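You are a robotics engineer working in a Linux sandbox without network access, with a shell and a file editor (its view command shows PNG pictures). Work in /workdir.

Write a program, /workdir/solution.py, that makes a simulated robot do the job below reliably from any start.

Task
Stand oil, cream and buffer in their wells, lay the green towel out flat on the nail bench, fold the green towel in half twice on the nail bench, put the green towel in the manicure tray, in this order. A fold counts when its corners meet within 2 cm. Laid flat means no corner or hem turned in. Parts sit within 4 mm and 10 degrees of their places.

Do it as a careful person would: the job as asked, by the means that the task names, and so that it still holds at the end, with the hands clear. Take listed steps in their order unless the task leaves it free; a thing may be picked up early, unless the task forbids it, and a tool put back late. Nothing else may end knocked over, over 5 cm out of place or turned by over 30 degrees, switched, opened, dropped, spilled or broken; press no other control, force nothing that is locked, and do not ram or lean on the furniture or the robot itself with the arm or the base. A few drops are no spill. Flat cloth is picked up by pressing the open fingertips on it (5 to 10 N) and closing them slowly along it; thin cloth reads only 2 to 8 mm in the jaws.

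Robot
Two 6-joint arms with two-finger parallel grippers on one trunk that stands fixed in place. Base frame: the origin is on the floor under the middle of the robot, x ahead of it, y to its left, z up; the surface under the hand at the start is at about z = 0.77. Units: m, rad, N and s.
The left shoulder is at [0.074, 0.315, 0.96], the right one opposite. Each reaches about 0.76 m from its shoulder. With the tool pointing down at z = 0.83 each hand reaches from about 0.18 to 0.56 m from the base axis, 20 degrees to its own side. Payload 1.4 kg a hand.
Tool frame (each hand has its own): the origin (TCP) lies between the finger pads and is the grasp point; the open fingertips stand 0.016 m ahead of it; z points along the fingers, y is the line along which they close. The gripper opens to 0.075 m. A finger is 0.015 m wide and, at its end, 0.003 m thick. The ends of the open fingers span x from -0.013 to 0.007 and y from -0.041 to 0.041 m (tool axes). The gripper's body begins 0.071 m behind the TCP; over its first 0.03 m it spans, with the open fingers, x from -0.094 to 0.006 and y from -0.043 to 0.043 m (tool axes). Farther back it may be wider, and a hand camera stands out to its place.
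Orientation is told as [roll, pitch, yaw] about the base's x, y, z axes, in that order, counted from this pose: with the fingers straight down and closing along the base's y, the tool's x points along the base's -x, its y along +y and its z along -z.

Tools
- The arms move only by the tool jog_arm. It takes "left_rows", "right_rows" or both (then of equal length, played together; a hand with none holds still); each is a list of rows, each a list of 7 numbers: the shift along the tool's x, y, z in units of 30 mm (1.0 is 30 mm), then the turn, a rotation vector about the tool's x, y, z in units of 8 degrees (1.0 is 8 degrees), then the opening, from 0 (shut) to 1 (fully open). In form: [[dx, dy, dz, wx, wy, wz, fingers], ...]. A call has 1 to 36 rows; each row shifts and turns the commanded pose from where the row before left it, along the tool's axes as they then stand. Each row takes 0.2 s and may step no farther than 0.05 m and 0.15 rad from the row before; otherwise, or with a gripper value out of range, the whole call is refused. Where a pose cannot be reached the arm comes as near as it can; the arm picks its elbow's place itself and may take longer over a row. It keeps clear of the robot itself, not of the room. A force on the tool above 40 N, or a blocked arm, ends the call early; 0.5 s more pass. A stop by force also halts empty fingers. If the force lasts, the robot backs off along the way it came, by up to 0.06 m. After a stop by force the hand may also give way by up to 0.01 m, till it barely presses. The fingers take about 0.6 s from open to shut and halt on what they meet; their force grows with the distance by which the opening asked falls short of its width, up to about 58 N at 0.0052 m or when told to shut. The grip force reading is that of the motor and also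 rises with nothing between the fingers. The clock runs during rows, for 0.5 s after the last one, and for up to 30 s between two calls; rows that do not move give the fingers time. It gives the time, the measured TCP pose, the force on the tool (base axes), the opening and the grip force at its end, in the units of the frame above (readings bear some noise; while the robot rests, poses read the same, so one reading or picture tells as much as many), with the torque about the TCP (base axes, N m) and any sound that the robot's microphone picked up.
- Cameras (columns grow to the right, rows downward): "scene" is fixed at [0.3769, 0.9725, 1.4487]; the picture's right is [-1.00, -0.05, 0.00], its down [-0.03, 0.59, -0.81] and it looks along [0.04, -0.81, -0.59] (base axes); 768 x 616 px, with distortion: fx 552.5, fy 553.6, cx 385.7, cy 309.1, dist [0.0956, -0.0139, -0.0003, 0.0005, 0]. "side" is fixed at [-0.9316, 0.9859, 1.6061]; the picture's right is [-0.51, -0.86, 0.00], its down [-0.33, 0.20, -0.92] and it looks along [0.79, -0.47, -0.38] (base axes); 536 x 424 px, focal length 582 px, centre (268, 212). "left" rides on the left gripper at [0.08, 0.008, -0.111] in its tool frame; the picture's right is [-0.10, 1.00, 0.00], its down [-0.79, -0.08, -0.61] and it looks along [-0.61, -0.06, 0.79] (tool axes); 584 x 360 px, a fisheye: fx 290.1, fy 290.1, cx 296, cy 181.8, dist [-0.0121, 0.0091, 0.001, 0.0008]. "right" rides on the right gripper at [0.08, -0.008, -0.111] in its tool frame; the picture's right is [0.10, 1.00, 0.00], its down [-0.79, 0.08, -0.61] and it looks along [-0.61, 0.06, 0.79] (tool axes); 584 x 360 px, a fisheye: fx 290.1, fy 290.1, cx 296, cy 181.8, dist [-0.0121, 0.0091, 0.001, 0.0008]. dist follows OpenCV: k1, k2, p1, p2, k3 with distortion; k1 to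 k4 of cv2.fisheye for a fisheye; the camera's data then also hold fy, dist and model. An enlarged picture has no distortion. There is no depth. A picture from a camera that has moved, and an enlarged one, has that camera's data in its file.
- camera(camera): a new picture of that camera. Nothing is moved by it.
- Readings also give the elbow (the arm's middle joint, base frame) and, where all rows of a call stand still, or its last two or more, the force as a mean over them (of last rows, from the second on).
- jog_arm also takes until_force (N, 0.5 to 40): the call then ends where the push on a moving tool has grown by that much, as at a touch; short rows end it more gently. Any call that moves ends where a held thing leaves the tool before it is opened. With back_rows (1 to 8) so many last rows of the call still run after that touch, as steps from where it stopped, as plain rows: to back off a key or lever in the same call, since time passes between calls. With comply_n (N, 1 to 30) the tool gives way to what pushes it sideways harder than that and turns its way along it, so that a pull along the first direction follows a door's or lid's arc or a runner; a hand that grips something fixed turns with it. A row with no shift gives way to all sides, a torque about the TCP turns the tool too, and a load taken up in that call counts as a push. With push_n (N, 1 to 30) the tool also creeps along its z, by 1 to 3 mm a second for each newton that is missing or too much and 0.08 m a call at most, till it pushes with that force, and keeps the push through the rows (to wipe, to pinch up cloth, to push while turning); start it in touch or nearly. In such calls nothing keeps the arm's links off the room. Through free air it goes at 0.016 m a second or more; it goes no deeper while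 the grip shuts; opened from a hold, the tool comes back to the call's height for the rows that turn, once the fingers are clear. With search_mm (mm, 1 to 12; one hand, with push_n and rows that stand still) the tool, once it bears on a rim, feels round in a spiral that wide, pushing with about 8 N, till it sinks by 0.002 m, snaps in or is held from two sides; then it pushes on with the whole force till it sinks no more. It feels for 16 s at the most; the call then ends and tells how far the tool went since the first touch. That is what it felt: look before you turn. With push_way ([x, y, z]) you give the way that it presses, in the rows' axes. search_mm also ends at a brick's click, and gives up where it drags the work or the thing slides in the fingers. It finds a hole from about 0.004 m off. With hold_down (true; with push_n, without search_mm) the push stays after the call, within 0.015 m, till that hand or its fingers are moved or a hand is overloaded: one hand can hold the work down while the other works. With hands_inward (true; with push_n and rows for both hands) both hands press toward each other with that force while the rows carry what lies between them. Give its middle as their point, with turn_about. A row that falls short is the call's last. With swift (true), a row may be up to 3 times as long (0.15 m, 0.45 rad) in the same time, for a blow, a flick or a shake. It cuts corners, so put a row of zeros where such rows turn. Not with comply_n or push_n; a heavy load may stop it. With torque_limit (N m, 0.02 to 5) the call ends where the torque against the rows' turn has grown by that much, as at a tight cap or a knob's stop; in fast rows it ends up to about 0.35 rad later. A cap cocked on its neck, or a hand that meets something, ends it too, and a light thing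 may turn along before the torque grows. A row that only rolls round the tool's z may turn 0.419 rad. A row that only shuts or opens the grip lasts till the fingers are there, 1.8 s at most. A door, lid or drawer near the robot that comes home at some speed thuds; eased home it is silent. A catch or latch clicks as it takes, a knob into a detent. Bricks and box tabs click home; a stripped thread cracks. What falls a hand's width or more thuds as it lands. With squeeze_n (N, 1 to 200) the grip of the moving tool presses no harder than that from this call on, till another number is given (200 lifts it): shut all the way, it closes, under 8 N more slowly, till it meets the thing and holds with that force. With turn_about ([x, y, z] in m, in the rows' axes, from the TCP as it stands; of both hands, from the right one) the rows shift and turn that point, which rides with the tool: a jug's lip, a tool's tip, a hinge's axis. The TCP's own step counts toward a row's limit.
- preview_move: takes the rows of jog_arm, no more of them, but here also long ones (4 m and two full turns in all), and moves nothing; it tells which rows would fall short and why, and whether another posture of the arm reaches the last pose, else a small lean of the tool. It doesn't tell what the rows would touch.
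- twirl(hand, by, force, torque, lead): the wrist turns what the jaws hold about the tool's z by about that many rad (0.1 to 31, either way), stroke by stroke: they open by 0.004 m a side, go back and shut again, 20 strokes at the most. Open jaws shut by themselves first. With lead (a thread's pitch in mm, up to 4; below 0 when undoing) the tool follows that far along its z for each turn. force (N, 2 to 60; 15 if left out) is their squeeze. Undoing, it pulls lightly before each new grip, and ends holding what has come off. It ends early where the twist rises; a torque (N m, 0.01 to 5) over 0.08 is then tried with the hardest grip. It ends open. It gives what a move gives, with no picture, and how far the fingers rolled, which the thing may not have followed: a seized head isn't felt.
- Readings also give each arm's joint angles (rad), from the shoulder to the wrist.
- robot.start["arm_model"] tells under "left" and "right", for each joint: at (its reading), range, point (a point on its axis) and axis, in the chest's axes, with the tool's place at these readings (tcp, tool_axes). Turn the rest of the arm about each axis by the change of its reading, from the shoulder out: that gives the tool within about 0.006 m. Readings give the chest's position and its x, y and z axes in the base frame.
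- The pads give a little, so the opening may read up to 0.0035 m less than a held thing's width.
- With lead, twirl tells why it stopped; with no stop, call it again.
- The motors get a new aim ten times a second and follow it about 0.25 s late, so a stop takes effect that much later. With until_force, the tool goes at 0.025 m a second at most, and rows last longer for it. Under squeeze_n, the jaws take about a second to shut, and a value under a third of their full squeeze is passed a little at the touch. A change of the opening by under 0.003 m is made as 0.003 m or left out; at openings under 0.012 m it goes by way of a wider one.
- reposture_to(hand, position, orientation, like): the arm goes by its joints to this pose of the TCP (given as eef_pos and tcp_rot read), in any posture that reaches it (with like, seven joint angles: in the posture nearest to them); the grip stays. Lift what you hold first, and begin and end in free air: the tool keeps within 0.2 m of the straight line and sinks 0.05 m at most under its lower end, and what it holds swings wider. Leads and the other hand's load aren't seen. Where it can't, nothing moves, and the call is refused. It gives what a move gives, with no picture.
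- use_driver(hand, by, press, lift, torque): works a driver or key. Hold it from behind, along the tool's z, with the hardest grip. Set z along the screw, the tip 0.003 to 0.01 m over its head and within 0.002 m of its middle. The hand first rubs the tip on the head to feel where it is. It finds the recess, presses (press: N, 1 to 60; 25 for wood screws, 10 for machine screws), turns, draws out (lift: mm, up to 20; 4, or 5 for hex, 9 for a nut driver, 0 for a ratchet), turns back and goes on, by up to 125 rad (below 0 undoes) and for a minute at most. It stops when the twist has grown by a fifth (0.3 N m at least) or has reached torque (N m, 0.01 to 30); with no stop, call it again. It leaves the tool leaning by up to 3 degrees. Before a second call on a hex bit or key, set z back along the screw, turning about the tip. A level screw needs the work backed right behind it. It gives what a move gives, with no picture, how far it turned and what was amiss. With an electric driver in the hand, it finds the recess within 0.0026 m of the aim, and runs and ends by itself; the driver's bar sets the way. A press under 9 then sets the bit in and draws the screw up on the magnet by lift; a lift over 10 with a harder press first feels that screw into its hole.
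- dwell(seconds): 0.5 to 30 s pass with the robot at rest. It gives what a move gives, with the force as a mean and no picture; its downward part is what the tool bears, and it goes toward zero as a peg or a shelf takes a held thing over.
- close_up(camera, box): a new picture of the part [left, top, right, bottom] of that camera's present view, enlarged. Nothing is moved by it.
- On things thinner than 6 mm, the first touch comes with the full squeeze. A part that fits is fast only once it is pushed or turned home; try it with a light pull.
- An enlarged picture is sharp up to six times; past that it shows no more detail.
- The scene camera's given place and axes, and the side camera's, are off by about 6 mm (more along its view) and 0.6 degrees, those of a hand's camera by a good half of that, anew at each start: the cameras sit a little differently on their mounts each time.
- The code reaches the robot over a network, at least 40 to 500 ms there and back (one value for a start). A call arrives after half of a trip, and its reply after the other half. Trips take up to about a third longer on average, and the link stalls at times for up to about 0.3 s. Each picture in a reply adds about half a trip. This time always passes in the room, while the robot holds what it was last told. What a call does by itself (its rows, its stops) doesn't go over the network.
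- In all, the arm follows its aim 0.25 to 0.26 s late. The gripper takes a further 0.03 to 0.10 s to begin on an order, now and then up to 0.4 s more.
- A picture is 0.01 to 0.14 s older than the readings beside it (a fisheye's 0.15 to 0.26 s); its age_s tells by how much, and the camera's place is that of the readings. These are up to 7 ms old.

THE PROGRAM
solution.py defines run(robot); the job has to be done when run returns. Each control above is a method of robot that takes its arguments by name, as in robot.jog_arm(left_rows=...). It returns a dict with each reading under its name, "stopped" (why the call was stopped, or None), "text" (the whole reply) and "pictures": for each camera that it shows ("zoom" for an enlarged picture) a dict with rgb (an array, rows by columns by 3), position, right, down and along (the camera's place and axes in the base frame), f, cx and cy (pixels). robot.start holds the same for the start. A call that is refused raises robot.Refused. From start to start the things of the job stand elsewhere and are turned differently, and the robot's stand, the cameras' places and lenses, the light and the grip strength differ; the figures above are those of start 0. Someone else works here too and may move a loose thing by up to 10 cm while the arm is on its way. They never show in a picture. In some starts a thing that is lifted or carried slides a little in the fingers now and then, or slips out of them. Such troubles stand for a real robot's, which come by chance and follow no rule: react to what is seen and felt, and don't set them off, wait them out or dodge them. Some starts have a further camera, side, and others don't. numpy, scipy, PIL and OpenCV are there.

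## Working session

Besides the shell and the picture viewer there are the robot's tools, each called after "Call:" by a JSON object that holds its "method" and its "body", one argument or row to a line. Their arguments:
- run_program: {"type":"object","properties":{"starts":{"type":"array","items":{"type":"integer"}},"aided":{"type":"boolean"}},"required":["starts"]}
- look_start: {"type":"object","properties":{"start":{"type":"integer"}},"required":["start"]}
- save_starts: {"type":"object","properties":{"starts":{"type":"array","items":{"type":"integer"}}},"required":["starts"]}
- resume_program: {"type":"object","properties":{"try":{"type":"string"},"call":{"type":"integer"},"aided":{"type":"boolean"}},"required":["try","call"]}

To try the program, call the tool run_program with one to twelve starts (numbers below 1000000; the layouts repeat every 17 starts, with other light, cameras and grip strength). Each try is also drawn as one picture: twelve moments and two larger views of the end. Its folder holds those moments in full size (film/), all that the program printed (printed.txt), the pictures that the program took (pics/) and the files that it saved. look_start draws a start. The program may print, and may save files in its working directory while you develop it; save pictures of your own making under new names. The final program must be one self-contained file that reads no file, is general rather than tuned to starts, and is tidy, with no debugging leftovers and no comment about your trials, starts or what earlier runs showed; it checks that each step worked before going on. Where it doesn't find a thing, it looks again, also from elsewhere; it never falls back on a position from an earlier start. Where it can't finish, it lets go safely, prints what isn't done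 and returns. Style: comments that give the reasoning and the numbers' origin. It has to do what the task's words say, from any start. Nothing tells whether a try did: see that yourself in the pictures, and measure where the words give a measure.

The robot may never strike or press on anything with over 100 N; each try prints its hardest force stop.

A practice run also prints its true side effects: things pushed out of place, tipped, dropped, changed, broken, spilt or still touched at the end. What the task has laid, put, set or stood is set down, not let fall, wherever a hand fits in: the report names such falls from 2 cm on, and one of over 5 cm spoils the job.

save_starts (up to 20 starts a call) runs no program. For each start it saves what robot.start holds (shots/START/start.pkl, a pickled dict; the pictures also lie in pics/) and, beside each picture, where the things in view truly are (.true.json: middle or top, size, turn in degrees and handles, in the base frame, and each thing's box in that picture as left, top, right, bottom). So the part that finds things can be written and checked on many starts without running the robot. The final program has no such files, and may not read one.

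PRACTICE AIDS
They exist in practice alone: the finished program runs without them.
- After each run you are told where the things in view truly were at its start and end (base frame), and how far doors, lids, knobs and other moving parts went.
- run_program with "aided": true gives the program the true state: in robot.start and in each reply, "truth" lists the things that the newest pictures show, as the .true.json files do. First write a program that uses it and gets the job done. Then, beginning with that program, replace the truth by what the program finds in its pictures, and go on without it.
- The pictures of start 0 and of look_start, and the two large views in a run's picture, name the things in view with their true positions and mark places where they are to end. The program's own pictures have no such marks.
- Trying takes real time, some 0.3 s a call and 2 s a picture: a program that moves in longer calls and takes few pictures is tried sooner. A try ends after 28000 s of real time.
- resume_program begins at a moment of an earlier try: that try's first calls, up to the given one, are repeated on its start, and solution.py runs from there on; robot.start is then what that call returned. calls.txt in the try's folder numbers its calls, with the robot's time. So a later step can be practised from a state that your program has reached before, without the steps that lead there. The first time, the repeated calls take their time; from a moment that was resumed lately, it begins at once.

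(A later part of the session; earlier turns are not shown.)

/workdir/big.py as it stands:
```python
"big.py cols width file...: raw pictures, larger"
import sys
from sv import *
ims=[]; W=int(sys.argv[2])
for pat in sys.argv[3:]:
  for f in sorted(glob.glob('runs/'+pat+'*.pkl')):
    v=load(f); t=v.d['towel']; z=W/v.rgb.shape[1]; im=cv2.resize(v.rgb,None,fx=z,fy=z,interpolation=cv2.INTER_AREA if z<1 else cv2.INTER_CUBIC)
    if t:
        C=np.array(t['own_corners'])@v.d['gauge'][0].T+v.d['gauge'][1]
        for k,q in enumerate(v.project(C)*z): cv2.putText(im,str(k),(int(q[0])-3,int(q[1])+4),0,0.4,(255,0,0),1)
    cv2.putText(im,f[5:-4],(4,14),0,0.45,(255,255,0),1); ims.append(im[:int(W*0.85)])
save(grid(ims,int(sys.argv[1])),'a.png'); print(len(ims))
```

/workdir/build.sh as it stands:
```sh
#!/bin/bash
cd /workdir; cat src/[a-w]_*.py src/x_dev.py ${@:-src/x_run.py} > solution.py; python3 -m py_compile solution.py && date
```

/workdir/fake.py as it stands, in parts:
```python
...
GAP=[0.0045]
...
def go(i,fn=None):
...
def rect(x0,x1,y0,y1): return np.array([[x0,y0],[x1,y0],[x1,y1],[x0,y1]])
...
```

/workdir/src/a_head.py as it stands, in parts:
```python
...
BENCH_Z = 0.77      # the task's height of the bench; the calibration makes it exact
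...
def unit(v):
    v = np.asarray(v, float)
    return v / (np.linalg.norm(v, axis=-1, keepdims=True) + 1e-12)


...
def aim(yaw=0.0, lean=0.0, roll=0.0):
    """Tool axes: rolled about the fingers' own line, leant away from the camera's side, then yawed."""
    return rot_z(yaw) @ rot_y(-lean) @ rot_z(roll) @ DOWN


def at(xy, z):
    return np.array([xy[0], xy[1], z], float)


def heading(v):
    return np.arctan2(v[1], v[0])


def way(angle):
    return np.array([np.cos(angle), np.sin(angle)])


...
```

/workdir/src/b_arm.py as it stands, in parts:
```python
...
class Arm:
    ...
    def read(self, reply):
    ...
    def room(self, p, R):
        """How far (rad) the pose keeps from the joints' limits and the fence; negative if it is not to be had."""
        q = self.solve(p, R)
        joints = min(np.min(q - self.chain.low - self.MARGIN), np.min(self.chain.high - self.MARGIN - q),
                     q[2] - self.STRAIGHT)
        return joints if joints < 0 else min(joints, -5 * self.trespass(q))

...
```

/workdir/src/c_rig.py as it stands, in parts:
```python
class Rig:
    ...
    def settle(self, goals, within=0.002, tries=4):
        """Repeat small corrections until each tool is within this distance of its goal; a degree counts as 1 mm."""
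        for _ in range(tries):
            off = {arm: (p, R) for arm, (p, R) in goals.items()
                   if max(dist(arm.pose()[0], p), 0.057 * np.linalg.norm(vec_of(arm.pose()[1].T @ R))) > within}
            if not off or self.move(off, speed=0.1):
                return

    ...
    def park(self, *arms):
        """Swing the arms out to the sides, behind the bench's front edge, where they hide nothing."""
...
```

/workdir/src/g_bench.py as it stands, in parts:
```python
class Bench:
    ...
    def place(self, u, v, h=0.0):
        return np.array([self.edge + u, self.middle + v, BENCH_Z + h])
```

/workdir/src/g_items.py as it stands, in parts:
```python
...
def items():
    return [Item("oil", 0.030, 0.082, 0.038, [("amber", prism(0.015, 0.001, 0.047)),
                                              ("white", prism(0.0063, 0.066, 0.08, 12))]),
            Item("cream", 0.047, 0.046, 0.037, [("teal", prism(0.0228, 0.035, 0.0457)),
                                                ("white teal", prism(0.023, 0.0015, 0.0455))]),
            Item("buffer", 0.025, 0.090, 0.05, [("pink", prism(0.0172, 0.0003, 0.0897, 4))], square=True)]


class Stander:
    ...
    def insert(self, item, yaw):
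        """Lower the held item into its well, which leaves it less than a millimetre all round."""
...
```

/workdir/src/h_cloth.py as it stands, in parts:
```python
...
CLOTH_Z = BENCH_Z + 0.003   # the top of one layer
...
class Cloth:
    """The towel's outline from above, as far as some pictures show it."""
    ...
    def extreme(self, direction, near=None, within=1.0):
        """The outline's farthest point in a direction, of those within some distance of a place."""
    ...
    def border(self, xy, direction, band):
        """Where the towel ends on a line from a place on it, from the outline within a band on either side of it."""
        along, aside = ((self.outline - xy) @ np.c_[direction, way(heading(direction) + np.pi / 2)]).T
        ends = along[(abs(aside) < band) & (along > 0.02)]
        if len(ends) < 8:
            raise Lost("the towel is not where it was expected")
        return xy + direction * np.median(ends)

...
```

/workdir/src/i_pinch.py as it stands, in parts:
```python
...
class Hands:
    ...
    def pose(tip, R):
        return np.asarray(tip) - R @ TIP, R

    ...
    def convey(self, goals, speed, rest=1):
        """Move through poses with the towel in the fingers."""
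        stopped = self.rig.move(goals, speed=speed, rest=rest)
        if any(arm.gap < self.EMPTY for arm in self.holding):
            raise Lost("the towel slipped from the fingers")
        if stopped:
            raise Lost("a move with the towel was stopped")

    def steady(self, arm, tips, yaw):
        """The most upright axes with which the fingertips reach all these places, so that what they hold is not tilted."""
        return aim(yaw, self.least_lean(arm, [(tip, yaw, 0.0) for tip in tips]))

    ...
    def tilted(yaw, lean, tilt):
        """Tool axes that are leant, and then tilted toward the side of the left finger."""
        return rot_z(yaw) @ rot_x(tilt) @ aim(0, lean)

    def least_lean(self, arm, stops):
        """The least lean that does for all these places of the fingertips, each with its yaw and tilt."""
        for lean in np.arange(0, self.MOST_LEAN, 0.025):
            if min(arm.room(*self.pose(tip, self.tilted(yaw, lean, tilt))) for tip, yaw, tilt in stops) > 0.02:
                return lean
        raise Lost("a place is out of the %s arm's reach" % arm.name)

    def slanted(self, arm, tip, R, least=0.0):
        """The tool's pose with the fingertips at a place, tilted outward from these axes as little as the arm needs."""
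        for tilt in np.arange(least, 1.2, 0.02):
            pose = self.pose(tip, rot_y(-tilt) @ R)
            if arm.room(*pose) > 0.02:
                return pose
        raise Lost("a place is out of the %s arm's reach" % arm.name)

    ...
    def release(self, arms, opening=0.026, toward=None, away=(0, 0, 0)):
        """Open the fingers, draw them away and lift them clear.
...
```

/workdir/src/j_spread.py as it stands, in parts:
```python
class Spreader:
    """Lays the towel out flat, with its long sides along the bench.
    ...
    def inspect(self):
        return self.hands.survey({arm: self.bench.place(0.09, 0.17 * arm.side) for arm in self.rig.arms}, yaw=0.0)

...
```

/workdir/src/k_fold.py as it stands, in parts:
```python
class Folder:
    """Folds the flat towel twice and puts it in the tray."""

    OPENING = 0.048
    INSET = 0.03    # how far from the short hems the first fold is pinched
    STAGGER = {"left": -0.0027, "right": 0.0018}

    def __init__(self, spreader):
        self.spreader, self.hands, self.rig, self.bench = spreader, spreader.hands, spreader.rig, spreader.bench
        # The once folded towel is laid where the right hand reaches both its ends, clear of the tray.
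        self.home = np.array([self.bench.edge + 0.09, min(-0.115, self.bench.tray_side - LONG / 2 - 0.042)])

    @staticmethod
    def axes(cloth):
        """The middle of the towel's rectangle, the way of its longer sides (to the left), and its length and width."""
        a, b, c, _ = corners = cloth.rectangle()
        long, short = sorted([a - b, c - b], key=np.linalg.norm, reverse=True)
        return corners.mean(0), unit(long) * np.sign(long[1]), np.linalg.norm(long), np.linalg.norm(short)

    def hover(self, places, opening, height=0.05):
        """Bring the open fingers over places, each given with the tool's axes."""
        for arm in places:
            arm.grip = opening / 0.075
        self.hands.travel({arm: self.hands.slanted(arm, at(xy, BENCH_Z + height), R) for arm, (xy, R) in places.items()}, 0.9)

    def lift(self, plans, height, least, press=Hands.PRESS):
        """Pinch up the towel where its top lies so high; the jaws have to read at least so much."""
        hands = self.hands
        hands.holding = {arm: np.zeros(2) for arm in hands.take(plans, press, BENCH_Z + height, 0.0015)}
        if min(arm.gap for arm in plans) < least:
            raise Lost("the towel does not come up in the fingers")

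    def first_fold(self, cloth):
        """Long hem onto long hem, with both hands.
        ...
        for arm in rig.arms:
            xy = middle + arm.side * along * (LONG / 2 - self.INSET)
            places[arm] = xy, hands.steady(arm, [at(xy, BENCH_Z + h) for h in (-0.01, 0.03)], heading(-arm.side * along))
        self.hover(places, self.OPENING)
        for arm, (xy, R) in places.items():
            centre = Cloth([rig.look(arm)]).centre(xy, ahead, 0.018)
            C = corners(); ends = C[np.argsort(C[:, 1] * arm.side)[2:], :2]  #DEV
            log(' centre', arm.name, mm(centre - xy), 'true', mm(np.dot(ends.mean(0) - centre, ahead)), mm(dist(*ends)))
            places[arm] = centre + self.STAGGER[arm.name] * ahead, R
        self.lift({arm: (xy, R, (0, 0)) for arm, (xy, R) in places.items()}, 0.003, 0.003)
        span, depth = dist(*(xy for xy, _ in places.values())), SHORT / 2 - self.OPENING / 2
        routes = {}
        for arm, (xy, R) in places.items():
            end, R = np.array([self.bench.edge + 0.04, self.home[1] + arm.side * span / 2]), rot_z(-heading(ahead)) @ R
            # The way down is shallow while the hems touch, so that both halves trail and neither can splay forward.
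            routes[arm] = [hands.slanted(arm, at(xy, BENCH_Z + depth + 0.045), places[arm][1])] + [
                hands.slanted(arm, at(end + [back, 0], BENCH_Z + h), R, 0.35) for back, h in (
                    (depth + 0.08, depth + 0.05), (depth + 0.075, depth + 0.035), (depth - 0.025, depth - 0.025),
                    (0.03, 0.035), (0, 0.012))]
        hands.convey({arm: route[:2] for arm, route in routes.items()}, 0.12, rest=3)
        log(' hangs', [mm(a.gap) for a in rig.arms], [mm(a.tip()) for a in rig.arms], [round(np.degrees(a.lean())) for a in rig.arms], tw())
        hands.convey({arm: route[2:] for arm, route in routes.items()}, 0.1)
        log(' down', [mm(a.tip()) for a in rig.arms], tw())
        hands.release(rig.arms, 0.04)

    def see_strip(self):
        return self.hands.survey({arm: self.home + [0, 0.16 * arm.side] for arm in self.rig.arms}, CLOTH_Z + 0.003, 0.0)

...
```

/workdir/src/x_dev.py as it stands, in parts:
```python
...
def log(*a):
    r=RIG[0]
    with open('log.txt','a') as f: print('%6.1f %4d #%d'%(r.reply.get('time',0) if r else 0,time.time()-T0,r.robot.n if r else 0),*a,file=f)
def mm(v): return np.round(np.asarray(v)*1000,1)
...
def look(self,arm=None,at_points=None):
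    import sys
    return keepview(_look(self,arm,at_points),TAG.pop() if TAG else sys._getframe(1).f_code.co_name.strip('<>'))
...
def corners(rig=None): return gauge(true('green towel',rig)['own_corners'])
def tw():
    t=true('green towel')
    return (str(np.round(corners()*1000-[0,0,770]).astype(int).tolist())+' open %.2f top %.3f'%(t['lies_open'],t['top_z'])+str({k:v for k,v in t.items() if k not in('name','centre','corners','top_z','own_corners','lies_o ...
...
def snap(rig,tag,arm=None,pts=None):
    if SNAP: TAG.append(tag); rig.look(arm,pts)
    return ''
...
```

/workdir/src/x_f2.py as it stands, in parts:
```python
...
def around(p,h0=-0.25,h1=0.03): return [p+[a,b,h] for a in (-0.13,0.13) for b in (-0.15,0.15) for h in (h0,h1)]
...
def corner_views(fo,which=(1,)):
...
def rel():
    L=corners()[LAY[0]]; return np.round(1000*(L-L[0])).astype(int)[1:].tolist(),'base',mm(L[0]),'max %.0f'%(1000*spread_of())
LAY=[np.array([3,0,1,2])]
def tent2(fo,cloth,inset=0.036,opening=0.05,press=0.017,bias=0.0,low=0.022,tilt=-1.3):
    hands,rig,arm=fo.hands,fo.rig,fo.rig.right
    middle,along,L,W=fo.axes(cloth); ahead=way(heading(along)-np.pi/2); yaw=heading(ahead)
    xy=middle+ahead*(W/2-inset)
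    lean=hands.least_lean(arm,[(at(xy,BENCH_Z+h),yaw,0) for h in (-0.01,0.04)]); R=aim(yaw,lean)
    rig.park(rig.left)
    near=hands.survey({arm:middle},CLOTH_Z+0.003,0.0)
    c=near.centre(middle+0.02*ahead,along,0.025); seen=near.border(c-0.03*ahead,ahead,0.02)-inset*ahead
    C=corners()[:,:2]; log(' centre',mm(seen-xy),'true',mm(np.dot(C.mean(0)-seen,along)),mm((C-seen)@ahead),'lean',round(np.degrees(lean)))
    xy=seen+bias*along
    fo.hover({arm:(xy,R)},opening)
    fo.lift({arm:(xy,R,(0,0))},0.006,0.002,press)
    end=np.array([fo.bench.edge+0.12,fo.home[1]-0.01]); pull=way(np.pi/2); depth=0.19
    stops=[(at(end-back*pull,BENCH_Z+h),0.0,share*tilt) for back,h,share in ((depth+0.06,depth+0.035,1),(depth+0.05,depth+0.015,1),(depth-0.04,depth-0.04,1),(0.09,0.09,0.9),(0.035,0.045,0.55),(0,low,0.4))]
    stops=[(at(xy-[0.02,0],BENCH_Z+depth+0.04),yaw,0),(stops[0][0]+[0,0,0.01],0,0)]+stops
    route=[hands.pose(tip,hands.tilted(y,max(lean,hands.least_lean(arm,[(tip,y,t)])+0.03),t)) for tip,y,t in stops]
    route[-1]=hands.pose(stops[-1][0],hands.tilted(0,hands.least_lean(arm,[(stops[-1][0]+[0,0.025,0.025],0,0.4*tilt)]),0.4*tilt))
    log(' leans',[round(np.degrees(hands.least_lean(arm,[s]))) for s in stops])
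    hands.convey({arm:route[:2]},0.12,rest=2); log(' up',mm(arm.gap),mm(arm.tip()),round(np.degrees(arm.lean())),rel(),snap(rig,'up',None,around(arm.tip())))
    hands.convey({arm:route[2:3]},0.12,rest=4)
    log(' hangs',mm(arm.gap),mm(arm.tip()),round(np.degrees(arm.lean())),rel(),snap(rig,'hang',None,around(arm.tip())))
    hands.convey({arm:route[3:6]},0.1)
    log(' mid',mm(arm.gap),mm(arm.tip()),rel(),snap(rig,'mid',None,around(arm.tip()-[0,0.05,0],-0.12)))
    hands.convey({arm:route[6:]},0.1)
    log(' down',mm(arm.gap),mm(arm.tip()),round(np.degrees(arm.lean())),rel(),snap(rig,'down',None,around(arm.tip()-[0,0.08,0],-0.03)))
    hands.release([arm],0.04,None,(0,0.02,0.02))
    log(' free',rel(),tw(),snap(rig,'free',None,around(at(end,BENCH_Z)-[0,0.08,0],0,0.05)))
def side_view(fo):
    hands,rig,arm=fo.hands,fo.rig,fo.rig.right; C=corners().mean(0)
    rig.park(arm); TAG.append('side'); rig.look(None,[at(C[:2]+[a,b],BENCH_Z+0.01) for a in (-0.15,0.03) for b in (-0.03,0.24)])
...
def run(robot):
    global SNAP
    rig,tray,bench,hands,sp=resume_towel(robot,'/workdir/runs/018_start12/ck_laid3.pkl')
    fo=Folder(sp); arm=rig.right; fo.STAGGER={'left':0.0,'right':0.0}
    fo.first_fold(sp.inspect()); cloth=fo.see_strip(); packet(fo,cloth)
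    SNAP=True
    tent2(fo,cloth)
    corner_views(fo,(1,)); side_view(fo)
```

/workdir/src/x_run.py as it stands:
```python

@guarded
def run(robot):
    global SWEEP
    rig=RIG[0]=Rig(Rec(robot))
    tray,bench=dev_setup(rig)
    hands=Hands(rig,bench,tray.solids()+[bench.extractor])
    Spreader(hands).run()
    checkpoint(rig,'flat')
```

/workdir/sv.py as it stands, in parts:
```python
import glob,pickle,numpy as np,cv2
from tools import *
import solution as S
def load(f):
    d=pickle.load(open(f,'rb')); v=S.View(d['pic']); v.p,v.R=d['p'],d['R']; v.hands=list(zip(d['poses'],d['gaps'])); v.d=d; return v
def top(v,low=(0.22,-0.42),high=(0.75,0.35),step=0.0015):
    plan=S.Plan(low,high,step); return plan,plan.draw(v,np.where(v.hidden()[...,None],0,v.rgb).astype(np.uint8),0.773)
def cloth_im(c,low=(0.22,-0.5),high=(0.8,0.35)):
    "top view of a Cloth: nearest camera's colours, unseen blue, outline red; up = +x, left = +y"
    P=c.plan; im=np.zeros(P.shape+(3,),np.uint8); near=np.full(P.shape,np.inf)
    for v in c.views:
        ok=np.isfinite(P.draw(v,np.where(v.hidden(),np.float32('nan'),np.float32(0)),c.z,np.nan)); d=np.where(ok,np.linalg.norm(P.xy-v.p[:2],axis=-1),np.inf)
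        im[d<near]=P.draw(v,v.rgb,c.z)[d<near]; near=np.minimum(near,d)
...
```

```bash
cd /workdir && cat > t_reach4.py <<'E'
import fake, numpy as np, solution as S, sys
def f(fk,h):
    B=h.bench; L,R=h.rig.arms
    def lean(arm,u,y,z,tilt=0):
        for a in np.arange(0,1.5,0.025):
            if arm.room(*h.pose([B.edge+u,y,0.77+z],h.tilted(0,a,tilt)))>0.02: return '%3d'%round(np.degrees(a))
        return '  -'
    print('edge %.3f middle %.3f trayside %.3f yaw %.0f'%(B.edge,B.middle,B.tray_side,np.degrees(fk.tray.yaw)))
    ys=(-0.4,-0.3,-0.2,-0.1,0,0.05)
    for z in (0.04,0.17,0.22,0.26,0.30,0.34):
        print('  z%.2f'%z,' | '.join('t%.1f:'%t+''.join(lean(R,0.10,y,z,t) for y in ys) for t in (-0.4,0,0.4,0.8,1.2)))
    fk.trace.append(('left',B.place(0,0,0.3),S.aim(),0.07))
import io,contextlib
for i in (15,0,12,10):
    b=io.StringIO()
    with contextlib.redirect_stdout(b): fake.go(i,f)
    print(i,'\n'.join(l for l in b.getvalue().split('\n') if l and 'clear' not in l))
E
python3 t_reach4.py; cat fake.py | head -70
```

```text
15 edge 0.257 middle -0.122 trayside 0.109 yaw -90
  z0.04 t-0.4:  0  0  0  0  7 20 | t0.0:  0  0  0  0  0  0 | t0.4:  0  0  0  0  0  0 | t0.8:  0  0  0  0  0  0 | t1.2: 20  0  0  0  0  0
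  z0.17 t-0.4:  0  0  1 13 29 39 | t0.0:  0  0  0  0  3 10 | t0.4:  1  0  0  0  0  0 | t0.8: 16  0  0  0  0  0 | t1.2: 36 16  0  0  0  0
  z0.22 t-0.4:  0  3 11 23 37 47 | t0.0:  1  0  1  4 14 21 | t0.4: 11  3  0  0  0  0 | t0.8: 24  9  0  0  0  0 | t1.2: 40 21  1  0  0  0
  z0.26 t-0.4:  4 10 20 32 44 53 | t0.0: 10  9 10 14 23 30 | t0.4: 20 10  4  0  0  3 | t0.8: 32 16  1  0  0  0 | t1.2: 44 26  6  0  0  0
  z0.30 t-0.4: 11 19 27 39 52 59 | t0.0: 19 17 19 23 32 39 | t0.4: 27 19 11  7  9 11 | t0.8: 37 23  9  0  0  0 | t1.2: 47 30 10  0  0  0
  z0.34 t-0.4: 20 27 36 46 57 63 | t0.0: 27 26 27 32 42 49 | t0.4: 36 27 20 16 17 21 | t0.8: 43 29 14  3  0  0 | t1.2: 50 33 14  0  0  0
0 edge 0.307 middle 0.045 trayside 0.296 yaw 4
  z0.04 t-0.4:  0  0  0  0 14 27 | t0.0:  0  0  0  0  0  1 | t0.4:  0  0  0  0  0  0 | t0.8:  1  0  0  0  0  0 | t1.2: 21  4  0  0  0  0
  z0.17 t-0.4:  0  0  4 16 30 40 | t0.0:  0  0  0  0 10 17 | t0.4:  4  0  0  0  0  0 | t0.8: 17  3  0  0  0  0 | t1.2: 32 14  0  0  0  0
  z0.22 t-0.4:  0  6 13 24 39 46 | t0.0:  6  4  6 10 19 26 | t0.4: 13  6  0  0  0  3 | t0.8: 23 10  0  0  0  0 | t1.2: 36 19  3  0  0  0
  z0.26 t-0.4:  7 13 20 30 44 52 | t0.0: 13 11 13 17 26 34 | t0.4: 20 13  7  4  6 10 | t0.8: 29 16  4  0  0  0 | t1.2: 39 23  6  0  0  0
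  z0.30 t-0.4: 14 20 27 37 50 57 | t0.0: 20 19 20 24 34 42 | t0.4: 27 20 14 11 14 19 | t0.8: 34 21 10  0  0  0 | t1.2: 42 26 10  0  0  0
  z0.34 t-0.4: 21 27 34 44 56 63 | t0.0: 29 27 29 33 43 50 | t0.4: 34 27 21 19 23 29 | t0.8: 39 27 16  6  3  4 | t1.2: 43 29 13  0  0  0
12 edge 0.357 middle 0.027 trayside 0.259 yaw -90
  z0.04 t-0.4:  0  0  0  6 23 34 | t0.0:  0  0  0  0  4 13 | t0.4:  0  0  0  0  0  0 | t0.8:  6  0  0  0  0  0 | t1.2: 23  7  0  0  0  0
  z0.17 t-0.4:  0  3 10 20 34 44 | t0.0:  3  1  3  7 17 27 | t0.4: 10  3  0  0  1  7 | t0.8: 19  7  0  0  0  0 | t1.2: 29 14  1  0  0  0
  z0.22 t-0.4:  4 10 17 27 40 50 | t0.0: 10  9 10 14 26 34 | t0.4: 17 10  4  4  7 14 | t0.8: 24 13  3  0  0  0 | t1.2: 33 19  4  0  0  0
  z0.26 t-0.4: 11 16 23 33 46 54 | t0.0: 17 16 17 21 32 42 | t0.4: 23 16 11 10 14 21 | t0.8: 29 17  7  0  0  1 | t1.2: 34 21  7  0  0  0
  z0.30 t-0.4: 17 21 29 39 52 60 | t0.0: 23 21 23 29 40 49 | t0.4: 29 21 17 17 23 29 | t0.8: 33 21 13  6  4  7 | t1.2: 37 24 10  0  0  0
  z0.34 t-0.4: 24 29 36 44 57 64 | t0.0: 30 29 30 36 47 56 | t0.4: 36 29 24 24 32 37 | t0.8: 37 27 17 11 11 14 | t1.2: 40 26 13  1  0  0
10 edge 0.407 middle -0.079 trayside 0.143 yaw -89
  z0.04 t-0.4:  0  0  3 14 32 43 | t0.0:  0  0  0  3 16 24 | t0.4:  3  0  0  0  1  7 | t0.8: 13  1  0  0  0  0 | t1.2: 24 11  0  0  0  0
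  z0.17 t-0.4:  4  9 14 26 42 50 | t0.0:  9  7  9 14 27 36 | t0.4: 14  9  4  6 11 17 | t0.8: 21 11  3  0  0  3 | t1.2: 29 16  4  0  0  0
  z0.22 t-0.4: 11 14 21 32 46 56 | t0.0: 16 14 16 21 34 43 | t0.4: 21 14 11 11 19 24 | t0.8: 26 16  7  3  4  7 | t1.2: 32 19  7  0  0  0
  z0.26 t-0.4: 17 20 27 36 52 59 | t0.0: 21 20 21 27 40 49 | t0.4: 27 20 17 17 24 32 | t0.8: 30 20 11  7  9 13 | t1.2: 33 21 10  0  0  0
  z0.30 t-0.4: 23 26 32 42 56 63 | t0.0: 29 26 29 34 46 54 | t0.4: 32 26 23 24 32 39 | t0.8: 34 24 17 13 14 19 | t1.2: 36 23 11  3  0  0
  z0.34 t-0.4: 29 32 39 49 62 67 | t0.0: 34 33 34 42 53 60 | t0.4: 39 32 29 32 40 46 | t0.8: 39 29 21 19 21 26 | t1.2: 37 26 14  7  4  4
"""A stand-in robot for dry runs: ideal kinematics, no physics. Pictures show a fixed green polygon."""
import sys, pickle, json, numpy as np, cv2, os
from scipy.spatial.transform import Rotation
import solution as S
GAP=[0.0045]
class Fake:
    class Refused(Exception): pass
    def __init__(s,i,poly=None):
        s.start=pickle.load(open(f'/workdir/shots/{i}/start.pkl','rb'))
        s.truth=json.load(open(f'/workdir/shots/{i}/pics/000_scene.true.json'))['things']; s.start['truth']=s.truth
        s.arms={n:S.Arm(n,s.start) for n in S.HANDS}; s.cmd={n:a.reading for n,a in s.arms.items()}
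        s.pose=dict(s.cmd); s.gap={n:0.075 for n in S.HANDS}; s.t=0; s.poly=poly; s.rel={}; s.trace=[]
        for n in S.HANDS:
            v=S.View(s.start['pictures'][n]); p,R=s.cmd[n]; s.rel[n]=(R.T@(v.p-p),R.T@v.R)
    def reply(s,**k):
        r=dict(stopped=None,time=s.t,truth=s.truth,**k)
        for n,(p,R) in s.pose.items():
            ch=s.arms[n].chain; q=ch.solve(p,R); a=np.zeros(7); a[ch.USED]=(q-ch.zero)*ch.sign
            r.update({n+'_eef_pos':list(p),n+'_tcp_rot':list(Rotation.from_matrix(R@S.DOWN.T).as_euler('xyz')),n+'_joint angles':list(a),n+'_opening':s.gap[n],n+'_contact_force':[0,0,0],n+'_moment':[0,0,0]})
        return r
    def jog_arm(s,**k):
        for n in S.HANDS:
            rows=k.get(n+'_rows')
            if not rows: continue
            assert len(rows)<=36
            ch=s.arms[n].chain; q=ch.solve(*s.pose[n])
            for r in rows:
                p,R=s.cmd[n]; assert np.linalg.norm(r[:3])*0.03<=0.05 and np.linalg.norm(r[3:6])*np.radians(8)<=0.15 and 0<=r[6]<=1,r
                s.cmd[n]=(p+R@np.array(r[:3])*0.03,R@S.rot_vec(np.radians(8)*np.array(r[3:6])))
                c=ch.solve(*s.cmd[n])-S.Arm.SAG; q=np.clip(q,c-S.Arm.PLAY,c+S.Arm.PLAY)
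                p,R=ch.pose(q); p[2]+=max(0,0.773-(p+R@S.TIP)[2]); s.pose[n]=(p,R); s.gap[n]=max(GAP[0],r[6]*0.075); s.trace.append((n,p,R,s.gap[n]))
        s.t+=0.2*max(len(k.get(n+'_rows') or []) for n in S.HANDS)+0.7
        return s.reply()
    def dwell(s,seconds): s.t+=seconds; return s.reply()
    def shot(s,n):
        pic=dict(s.start['pictures'][n])
        if n!='scene':
            p,R=s.pose[n]; pic['position']=p+R@s.rel[n][0]; pic['right'],pic['down'],pic['along']=(R@s.rel[n][1]).T
        v=S.View(pic); im=np.empty_like(v.rgb); im[:]=(200,150,90)
        P=np.concatenate([np.linspace(a,b,30) for a,b in zip(s.poly,np.roll(s.poly,-1,0))]); 
        cv2.fillPoly(im,[(np.clip(v.project(np.c_[P,np.full(len(P),0.773)]),-3e3,3e3)*16).astype(np.int32)],(80,130,80),cv2.LINE_AA,4); pic['rgb']=im; return pic
    def camera(s,camera): return dict(pictures={camera:s.shot(camera)},truth=s.truth)
    def close_up(s,camera,box): return dict(pictures={'zoom':s.shot(camera)},truth=s.truth)
def go(i,fn=None):
    os.makedirs('/tmp/fk',exist_ok=True); os.chdir('/tmp/fk'); os.system('rm -f /tmp/fk/*')
    f=Fake(i); b=[t for t in f.truth if t['name']=='nail bench'][0]['top']; tr=[t for t in f.truth if t['name']=='manicure tray'][0]
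    e=b[0]-0.215; m=min((tr['centre'][1]-0.145+b[1]-0.26)/2,b[1]-0.02)
    f.poly=np.array([[e+0.02,m-0.2],[e+0.29,m-0.2],[e+0.29,m+0.2],[e+0.02,m+0.2]])
    S.keepview=lambda v,t:v; S.SNAP=False
    rig=S.RIG[0]=S.Rig(S.Rec(f)); tray=S.Tray(tr['centre'][:2],np.radians(tr['yaw'])); B=S.Bench.__new__(S.Bench); B.edge,B.middle,B.mirror_end,B.tray_side=e,m,b[1]+0.26,tray.box(0)[:,1].min()
    B.extractor=S.Solid([e+0.33,b[1]-0.41],0.845,(0.11,0.153))
    for a in rig.arms: a.fence=np.array([tray.p[0]+0.158,B.mirror_end])
    hands=S.Hands(rig,B,tray.solids()+[B.extractor]); f.tray=tray
    fn(f,hands)
    cl=min((S.clearance(S.hand_points(p,R,g),hands.solids),n,tuple(np.round(p-B.place(0,0),2))) for n,p,R,g in f.trace[::2]); print(' clear',cl,'time',round(f.t))
def step(name,fn,*a):
    try: return fn(*a)
    except S.Trouble as t:
        import traceback; print('  ',name,repr(t),[(f.name,f.lineno) for f in traceback.extract_tb(t.__traceback__)][1:])
def spread(f,h):
    sp=S.Spreader(h); L,R=h.rig.arms; P=f.poly
    step('grab',sp.grab,h.overview()); d=step('drag',sp.drag); step('rel',h.release,[R])
    c=step('insp',sp.inspect); print('  flat',sp.is_flat(c)); step('near',h.pinch,c,sp.near_hem(c))
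    step('out',sp.lay_outward,0.36,0.224,0.28); step('more',h.stretched,0.36,[(0.32,0.025)]); step('out2',sp.lay_outward,0.29,0.258,0.3); step('in',sp.lay_inward)
    step('corner',sp.take_corner,c); step('long',sp.take_long_hem)
def rect(x0,x1,y0,y1): return np.array([[x0,y0],[x1,y0],[x1,y1],[x0,y1]])
def fold(f,h):
    GAP[0]=0.008
    sp=S.Spreader(h); fo=S.Folder(sp); c=step('insp',sp.inspect); marks=[len(f.trace)]
    step('f1',fo.first_fold,c); marks.append(len(f.trace)); x,y=fo.home
```

```bash
cd /workdir && python3 - <<'E'
import re
s=open('src/k_fold.py').read()
old=s[s.index("            routes[arm] = [hands.slanted(arm, at(xy, BENCH_Z + depth + 0.045)"):s.index("        hands.convey({arm: route[:2] for arm, route in routes.items()}, 0.12, rest=3)")]
new='''            routes[arm] = [hands.slanted(arm, at(xy, BENCH_Z + depth + 0.045), places[arm][1])] + [
                hands.slanted(arm, at(end + [back, 0], BENCH_Z + h), R, lean) for back, h, lean in (
                    (depth + 0.05, depth + 0.045, self.LEAN), (depth + 0.045, depth + 0.025, self.LEAN),
                    (depth - 0.03, depth - 0.03, self.LEAN), (0.03, 0.035, 0.55), (0, 0.012, 0.35))]
'''
s=s.replace(old,new).replace('''    STAGGER = {"left": -0.0027, "right": 0.0018}\n''','    LEAN = 0.85\n').replace("centre + self.STAGGER[arm.name] * ahead, R","centre, R")
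open('src/k_fold.py','w').write(s)
s=open('src/x_f2.py').read()
a=s.index('def tent2'); b=s.index('def side_view')
z='''def zfold(fo,cloth,opening=0.07,tail=0.009,inset=0.052,high=0.31,drop=0.045,tilt=-0.4,more=0.003):
    hands,rig,arm=fo.hands,fo.rig,fo.rig.right
    middle,along,L,W=fo.axes(cloth); ahead=way(heading(along)-np.pi/2); yaw=heading(ahead)
    xy=cloth.extreme(ahead-along)-inset*ahead+along*(tail+opening/2)
    R=hands.steady(arm,[at(xy,BENCH_Z+h) for h in (-0.01,0.04)],yaw)
    rig.park(rig.left)
    fo.hover({arm:(xy,R)},opening)
    near=Cloth([rig.look(arm)],CLOTH_Z+0.003)
    seen=near.border(xy,-along,0.015)+along*(tail+opening/2); seen=near.border(seen,ahead,0.015)-inset*ahead
    C=corners()[:,:2]; log(' pinch',mm(seen-xy),'true',mm((C-seen)@along),mm((C-seen)@ahead))
    fo.lift({arm:(seen,R,(0,0))},0.006,0.005,0.017)
    x=fo.bench.edge+0.1
    def stop(xy,h,yaw,tilt):
        tip=at(xy,BENCH_Z+h); return hands.pose(tip,hands.tilted(yaw,hands.least_lean(arm,[(tip,yaw,tilt)])+0.02,tilt))
    route=[stop((x+dx,y),h,0,t) for dx,y,h,t in ((0,-0.3,0.16,0),(-0.015,-0.36,high-0.01,-0.15),(-0.015,-0.22,high,0.1),(-0.01,-0.12,high-0.035,0.2),(0.005,-0.04,0.21,0.3),(0.01,-0.01,0.185,0.3),(0.01,-0.07,0.165,0.1))]
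    shift=lambda:(lambda C:(np.round(1000*(C[0]-C[3])).tolist(),np.round(1000*(C[1]-C[2])).tolist()))(corners())
    hands.convey({arm:route[:2]},0.15,rest=2); log(' up',mm(arm.gap),round(np.degrees(arm.lean())),shift(),tw(),snap(rig,'up',None,around(arm.tip(),-0.33)))
    hands.convey({arm:route[2:4]},0.12); log(' flipped',mm(arm.gap),shift(),tw(),snap(rig,'flipped',None,around(arm.tip()-[0,0.05,0],-0.29)))
    hands.convey({arm:route[4:]},0.12,rest=2); log(' half',mm(arm.gap),mm(arm.tip()),shift(),tw())
    seen=Cloth([rig.look(arm)],CLOTH_Z+0.002); guess=np.array([x+0.06,-0.25])
    corner=seen.extreme([1,-1],guess,0.12)
    inner=corner-[0.04,0]
    a,b=(seen.border(inner+[0,s],np.array([1.0,0]),0.01) for s in (0.02,0.09))
    along=unit(b-a); ahead=way(heading(along)-np.pi/2); yaw=heading(ahead)
    log(' lower corner',mm(corner),'turn %.1f'%np.degrees(yaw),'true',mm(corners()[[0,3],:2]-corner).tolist())
    over=lambda s,h,t:stop(corner-inset*ahead+s*along,h,yaw,t)
    take=tail+opening+more
    hands.convey({arm:[over(take+0.075,0.125,0),over(take+0.04,0.085,tilt/2)]},0.1,rest=2)
    seen=Cloth([rig.look(arm)],CLOTH_Z+0.002); fine=seen.extreme(ahead-along,corner,0.035)
    log(' lower corner',mm(fine-corner),'true',mm(corners()[[0,3],:2]-fine).tolist(),mm(arm.gap),shift(),tw(),snap(rig,'near',None,around(arm.tip(),-0.09)))
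    corner=fine; last=over(take,drop,tilt)
    hands.convey({arm:[last]},0.08); rig.settle({arm:last},0.002,2)
    log(' down',mm(arm.gap),mm(arm.pose()[0]-last[0]),mm(arm.tip()),shift(),tw(),snap(rig,'down',None,around(arm.tip(),-0.05)))
    hands.release([arm],0.075,{arm:at(-along,0)},(0,0,0.01))
    log(' free',rel(),tw(),snap(rig,'free',None,around(at(corner,BENCH_Z)+[-0.06,0.08,0],0,0.05)))
'''
s=s[:a]+z+s[b:]
s=s.replace("; fo.STAGGER={'left':0.0,'right':0.0}","").replace("tent2(fo,cloth)","zfold(fo,cloth)")
open('src/x_f3.py','w').write(s)
E
./build.sh src/x_f3.py; cat > /tmp/t3.py <<'E'
import sys; sys.path.insert(0,'/workdir')
import fake, solution as S, numpy as np
def f(fk,h):
    fake.GAP[0]=0.008
    sp=S.Spreader(h); fo=S.Folder(sp); arm=h.rig.right; x,y=fo.home
    S.corners=lambda rig=None: np.array([[x+.07,y-.2,.773],[x+.07,y-.2,.777],[x+.07,y-.2,.781],[x+.07,y-.18,.79]])
    fo.first_fold(sp.inspect())
    fk.poly=fake.rect(x-0.07,x+0.07,-0.3,y+0.207); c=fo.see_strip(); S.zfold(fo,c)
    S.corner_views(fo,(1,)); print(open('log.txt').read()[-1800:] if len(sys.argv)<3 else '')
for i in sys.argv[1:]: fake.go(int(i),f)
E
python3 /tmp/t3.py 12 | cut -c1-150; python3 /tmp/t3.py 15 10 2>&1 | tail -5
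```

```text
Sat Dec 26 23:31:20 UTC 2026
[517, -315, 11], [517, -295, 20]] open 0.24 top 0.844
  37.7    1 #20  pinch [0.8 0.8] true [-60.5 -60.5 -60.5 -40.5] [54.5 54.5 54.5 54.5]
  41.1    1 #22  press right [ 0. -0.  3.] [0 0 0] lean 0 yaw -0 open 70
  43.6    1 #23  shut right [-0. -0.  3.] 8.0 
  45.1    1 #24  took [('right', np.float64(8.0))] [[517, -315, 3], [517, -315, 7], [517, -315, 11], [517, -295, 20]] open 0.24 top 0.844
  48.2    1 #25  up 8.0 23 ([0.0, -20.0, -17.0], [0.0, 0.0, -4.0]) [[517, -315, 3], [517, -315, 7], [517, -315, 11], [517, -295, 20]] open 0.24 top 0.
  51.3    1 #26  flipped 8.0 ([0.0, -20.0, -17.0], [0.0, 0.0, -4.0]) [[517, -315, 3], [517, -315, 7], [517, -315, 11], [517, -295, 20]] open 0.24 top 
  54.2    1 #27  half 8.0 [467.6 -68.9 934.6] ([0.0, -20.0, -17.0], [0.0, 0.0, -4.0]) [[517, -315, 3], [517, -315, 7], [517, -315, 11], [517, -295, 20
  54.2    1 #28  lower corner [ 515.3 -297.8] turn 0.0 true [[1.7, -17.2], [1.7, 2.8]]
  56.9    1 #30  lower corner [0. 0.] true [[1.7, -17.2], [1.7, 2.8]] 8.0 ([0.0, -20.0, -17.0], [0.0, 0.0, -4.0]) [[517, -315, 3], [517, -315, 7], [51
  58.6    1 #31  down 8.0 [-0.1  0.3  0. ] [ 463.2 -215.4  815. ] ([0.0, -20.0, -17.0], [0.0, 0.0, -4.0]) [[517, -315, 3], [517, -315, 7], [517, -315,
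  60.3    1 #32  open [[517, -315, 3], [517, -315, 7], [517, -315, 11], [517, -295, 20]] open 0.24 top 0.844 
  61.8    1 #33  free ([[0, -20, -17], [0, -20, -13], [0, -20, -9]], 'base', array([ 517., -295.,  790.]), 'max 26') [[517, -315, 3], [517, -315, 7], 
  67.1    1 #35 corners ([[0, -20, -17], [0, -20, -13], [0, -20, -9]], 'base', array([ 517., -295.,  790.]), 'max 26')

 clear (np.float64(0.020499995823111003), 'right', (np.float64(0.11), np.float64(-0.28), np.float64(0.02))) time 67
    return self.move(paths, joints=True, speed=0.22, **options)
           ~~~~~~~~~^^^^^^^^^^^^^^^^^^^^^^^^^^^^^^^^^^^^^^^^^^^
  File "/workdir/solution.py", line 395, in move
    raise Lost("a pose is out of the %s arm's reach" % arm.name)
solution.Lost: a pose is out of the right arm's reach
```

Call:
{"method": "resume_program", "body": {
  "try": "018_start12",
  "call": 130,
  "aided": true
}}

```text
start 12: the program ran to its end; ended at 395 s after 52 calls; force stops 0; side effects: none; picture: runs/032_start12/film.png
truly, at the start (base frame, m): manicure tray middle [0.517, 0.395, 0.781], turned -90.0 degrees; cuticle oil middle [0.457, 0.32, 0.817], turned -80.0 degrees; hand cream middle [0.472, 0.465, 0.799], turned -105.0 degrees; nail buffer middle [0.442, 0.39, 0.821], turned -78.0 degrees; green towel middle [0.471, -0.302, 0.796], its own corners [[0.513, -0.245, 0.773], [0.363, -0.262, 0.773], [0.385, -0.25, 0.81], [0.585, -0.409, 0.791]], 24% lying open; nail bench top [0.572, 0.065, 0.77], turned -90.0 degrees; manicure tray top [0.487, 0.395, 0.776], turned -90.0 degrees
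truly, at the end (base frame, m): manicure tray middle [0.517, 0.395, 0.781], turned -90.0 degrees; cuticle oil middle [0.457, 0.32, 0.817], turned -80.0 degrees; hand cream middle [0.472, 0.465, 0.799], turned -105.0 degrees; nail buffer middle [0.442, 0.39, 0.821], turned -78.0 degrees; green towel middle [0.461, -0.106, 0.785], its own corners [[0.522, -0.219, 0.778], [0.492, -0.187, 0.784], [0.511, -0.176, 0.785], [0.534, -0.207, 0.777]], 28% lying open; nail bench top [0.572, 0.065, 0.77], turned -90.0 degrees; manicure tray top [0.487, 0.395, 0.776], turned -90.0 degrees; pink t-shirt middle [0.509, -0.559, 0.803], its own corners (two of the hem, then the upper outer ends) [[0.5, -0.479, 0.771], [0.51, -0.551, 0.771], [0.409, -0.607, 0.771], [0.581, -0.503, 0.771]], the middle of its top edge [0.484, -0.644, 0.775], 20% lying open; blank swatch middle [0.452, -0.785, 0.777], turned -90.0 degrees; dust extractor switch middle [0.581, -0.44, 0.799], turned to -18.0 degrees (shut -18.0, open 18.0)
truly, parts that move: dust extractor drawer slides from 0 (shut) to 160 (open) mm: -0 at the start, -0 to -0 on the way, -0 at the end; dust extractor switch turns from -18 (shut) to 18 (open) degrees: -18 at the start, -18 to -18 on the way, -18 at the end; make-up mirror switch turns from -18 (shut) to 18 (open) degrees: -18 at the start, -18 to -18 on the way, -18 at the end; nail drill switch slides from 0 (shut) to 12 (open) mm: -0 at the start, -0 to -0 on the way, -0 at the end
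```

```bash
cd /workdir && cut -c1-260 runs/032_start12/log.txt; ls runs/032_start12 | grep pkl | tr '\n' ' '; python3 big.py 3 520 '032_start12/s00[789]' '032_start12/s01[0-9]'
```

```text
 299.6    4 #130 cached
 299.6    4 #130 bench edge -4.4 middle -37.0 mirror -3.9 gauge -0.1
 306.1   27 #135  centre left [-3.7 -0. ] true 2.2 272.4
 306.1   34 #136  centre right [-7.4 -0.1] true 6.6 264.1
 314.1   63 #141  press left [1.8 0.3 0.2] [-0.5  1.1  6.3] lean 1 yaw -89 open 48
 314.1   63 #141  press right [ 1.6  1.4 -2.8] [2.6 1.6 6.5] lean 1 yaw -269 open 48
 318.8   97 #142  shut left [ 1.8  1.7 -0.3] 3.6 
 318.8   97 #142  shut right [ 1.3  1.2 -3.2] 4.2 
 320.4  115 #143  took [('left', np.float64(3.6)), ('right', np.float64(4.2))] [[381, 240, 3], [383, -171, 3], [615, -167, 3], [615, 246, 3]] open 0.89 top 0.808
 325.1  162 #144  hangs [np.float64(3.6), np.float64(3.9)] [array([547.7,  54.2, 925.3]), array([ 549.2, -284.1,  918.6])] [47, 47] [[539, 83, 34], [545, -316, 29], [552, -314, 33], [546, 85, 38]] open 0.13 top 0.939
 328.9  201 #145  down [array([403.5,  50.8, 787.9]), array([ 403.9, -284.5,  788.3])] [[512, 90, 3], [516, -320, 3], [528, -319, 5], [524, 93, 4]] open 0.49 top 0.807
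 337.7  249 #150 packet [ 468.8 -116.3] [415.5 139.5] turn 0 [[511, 90, 3], [516, -321, 3], [528, -319, 5], [523, 93, 3]] open 0.50 top 0.806
 337.7  249 #150 pairs 03:[-12, -3, 0] 12:[-12, -2, -2] max 414
 345.8  274 #153  pinch [ 5.2 -5.2] true [371.7 -39.3 -37.3 374.7] [38.1 43.4 55.4 50.1]
 353.3  307 #158  press right [ 0.4 -0.9 -0.5] [-1.1  0.   9.3] lean 0 yaw -0 open 70
 357.6  355 #160  shut right [ 2.2  0.  -0.3] 9.8 
 359.5  369 #161  took [('right', np.float64(8.4))] [[518, 64, 3], [511, -295, 3], [526, -285, 16], [530, 63, 3]] open 0.44 top 0.820
 362.7  399 #163  up 8.4 23 ([-11.0, -1.0, -2.0], [-6.0, -6.0, -24.0]) [[529, -267, 3], [474, -367, 299], [480, -361, 323], [540, -266, 5]] open 0.13 top 1.122 
 365.9  425 #165  flipped 8.4 ([-13.0, -11.0, 2.0], [-8.0, 2.0, -26.0]) [[521, -218, 8], [480, -138, 259], [488, -140, 285], [534, -207, 6]] open 0.16 top 1.086 
 369.4  452 #166  half 8.4 [464.3 -64.7 931.6] ([-13.0, -12.0, 1.0], [-13.0, 1.0, -25.0]) [[521, -218, 8], [500, -72, 140], [513, -73, 165], [534, -206, 7]] open 0.25 top 0.968
 369.4  456 #167  lower corner [ 521.3 -219.8] turn 1.2 true [[-0.7, 1.9], [12.4, 13.9]]
 372.1  486 #170  lower corner [-3.   1.5] true [[2.3, 0.4], [15.4, 12.4]] 8.1 ([-13.0, -12.0, 1.0], [-15.0, -6.0, -27.0]) [[521, -218, 8], [504, -110, 66], [519, -104, 93], [534, -206, 7]] open 0.27 top 0.892 
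 377.4  527 #174  down 8.1 [-0.3 -0.1 -4.8] [ 464.1 -137.5  810.3] ([-12.0, -12.0, 1.0], [-15.0, -9.0, -27.0]) [[521, -218, 8], [502, -152, 21], [517, -143, 48], [533, -206, 7]] open 0.26 top 0.841 
 379.4  546 #176  open [[521, -218, 8], [491, -186, 14], [510, -175, 15], [533, -206, 7]] open 0.28 top 0.823 
 381.4  554 #178  free ([[-12, -12, 1], [-42, 20, 7], [-23, 31, 8]], 'base', array([ 532.6, -205.8,  777. ]), 'max 47') [[521, -218, 8], [491, -186, 14], [510, -175, 15], [533, -206, 7]] open 0.28 top 0.823 
 386.1  572 #180 corners ([[-12, -12, 1], [-42, 20, 7], [-23, 31, 8]], 'base', array([ 532.6, -205.8,  777. ]), 'max 47')
 394.4  592 #182 end
s001_survey.pkl s002_survey.pkl s003_first_fold.pkl s004_first_fold.pkl s005_survey.pkl s006_survey.pkl s007_zfold.pkl s008_shut.pkl s009_up.pkl s010_flipped.pkl s011_zfold.pkl s012_zfold.pkl s013_near.pkl s014_down.pkl s015_open.pkl s016_free.pkl s017_corner.pkl s018_side.pkl 12
```

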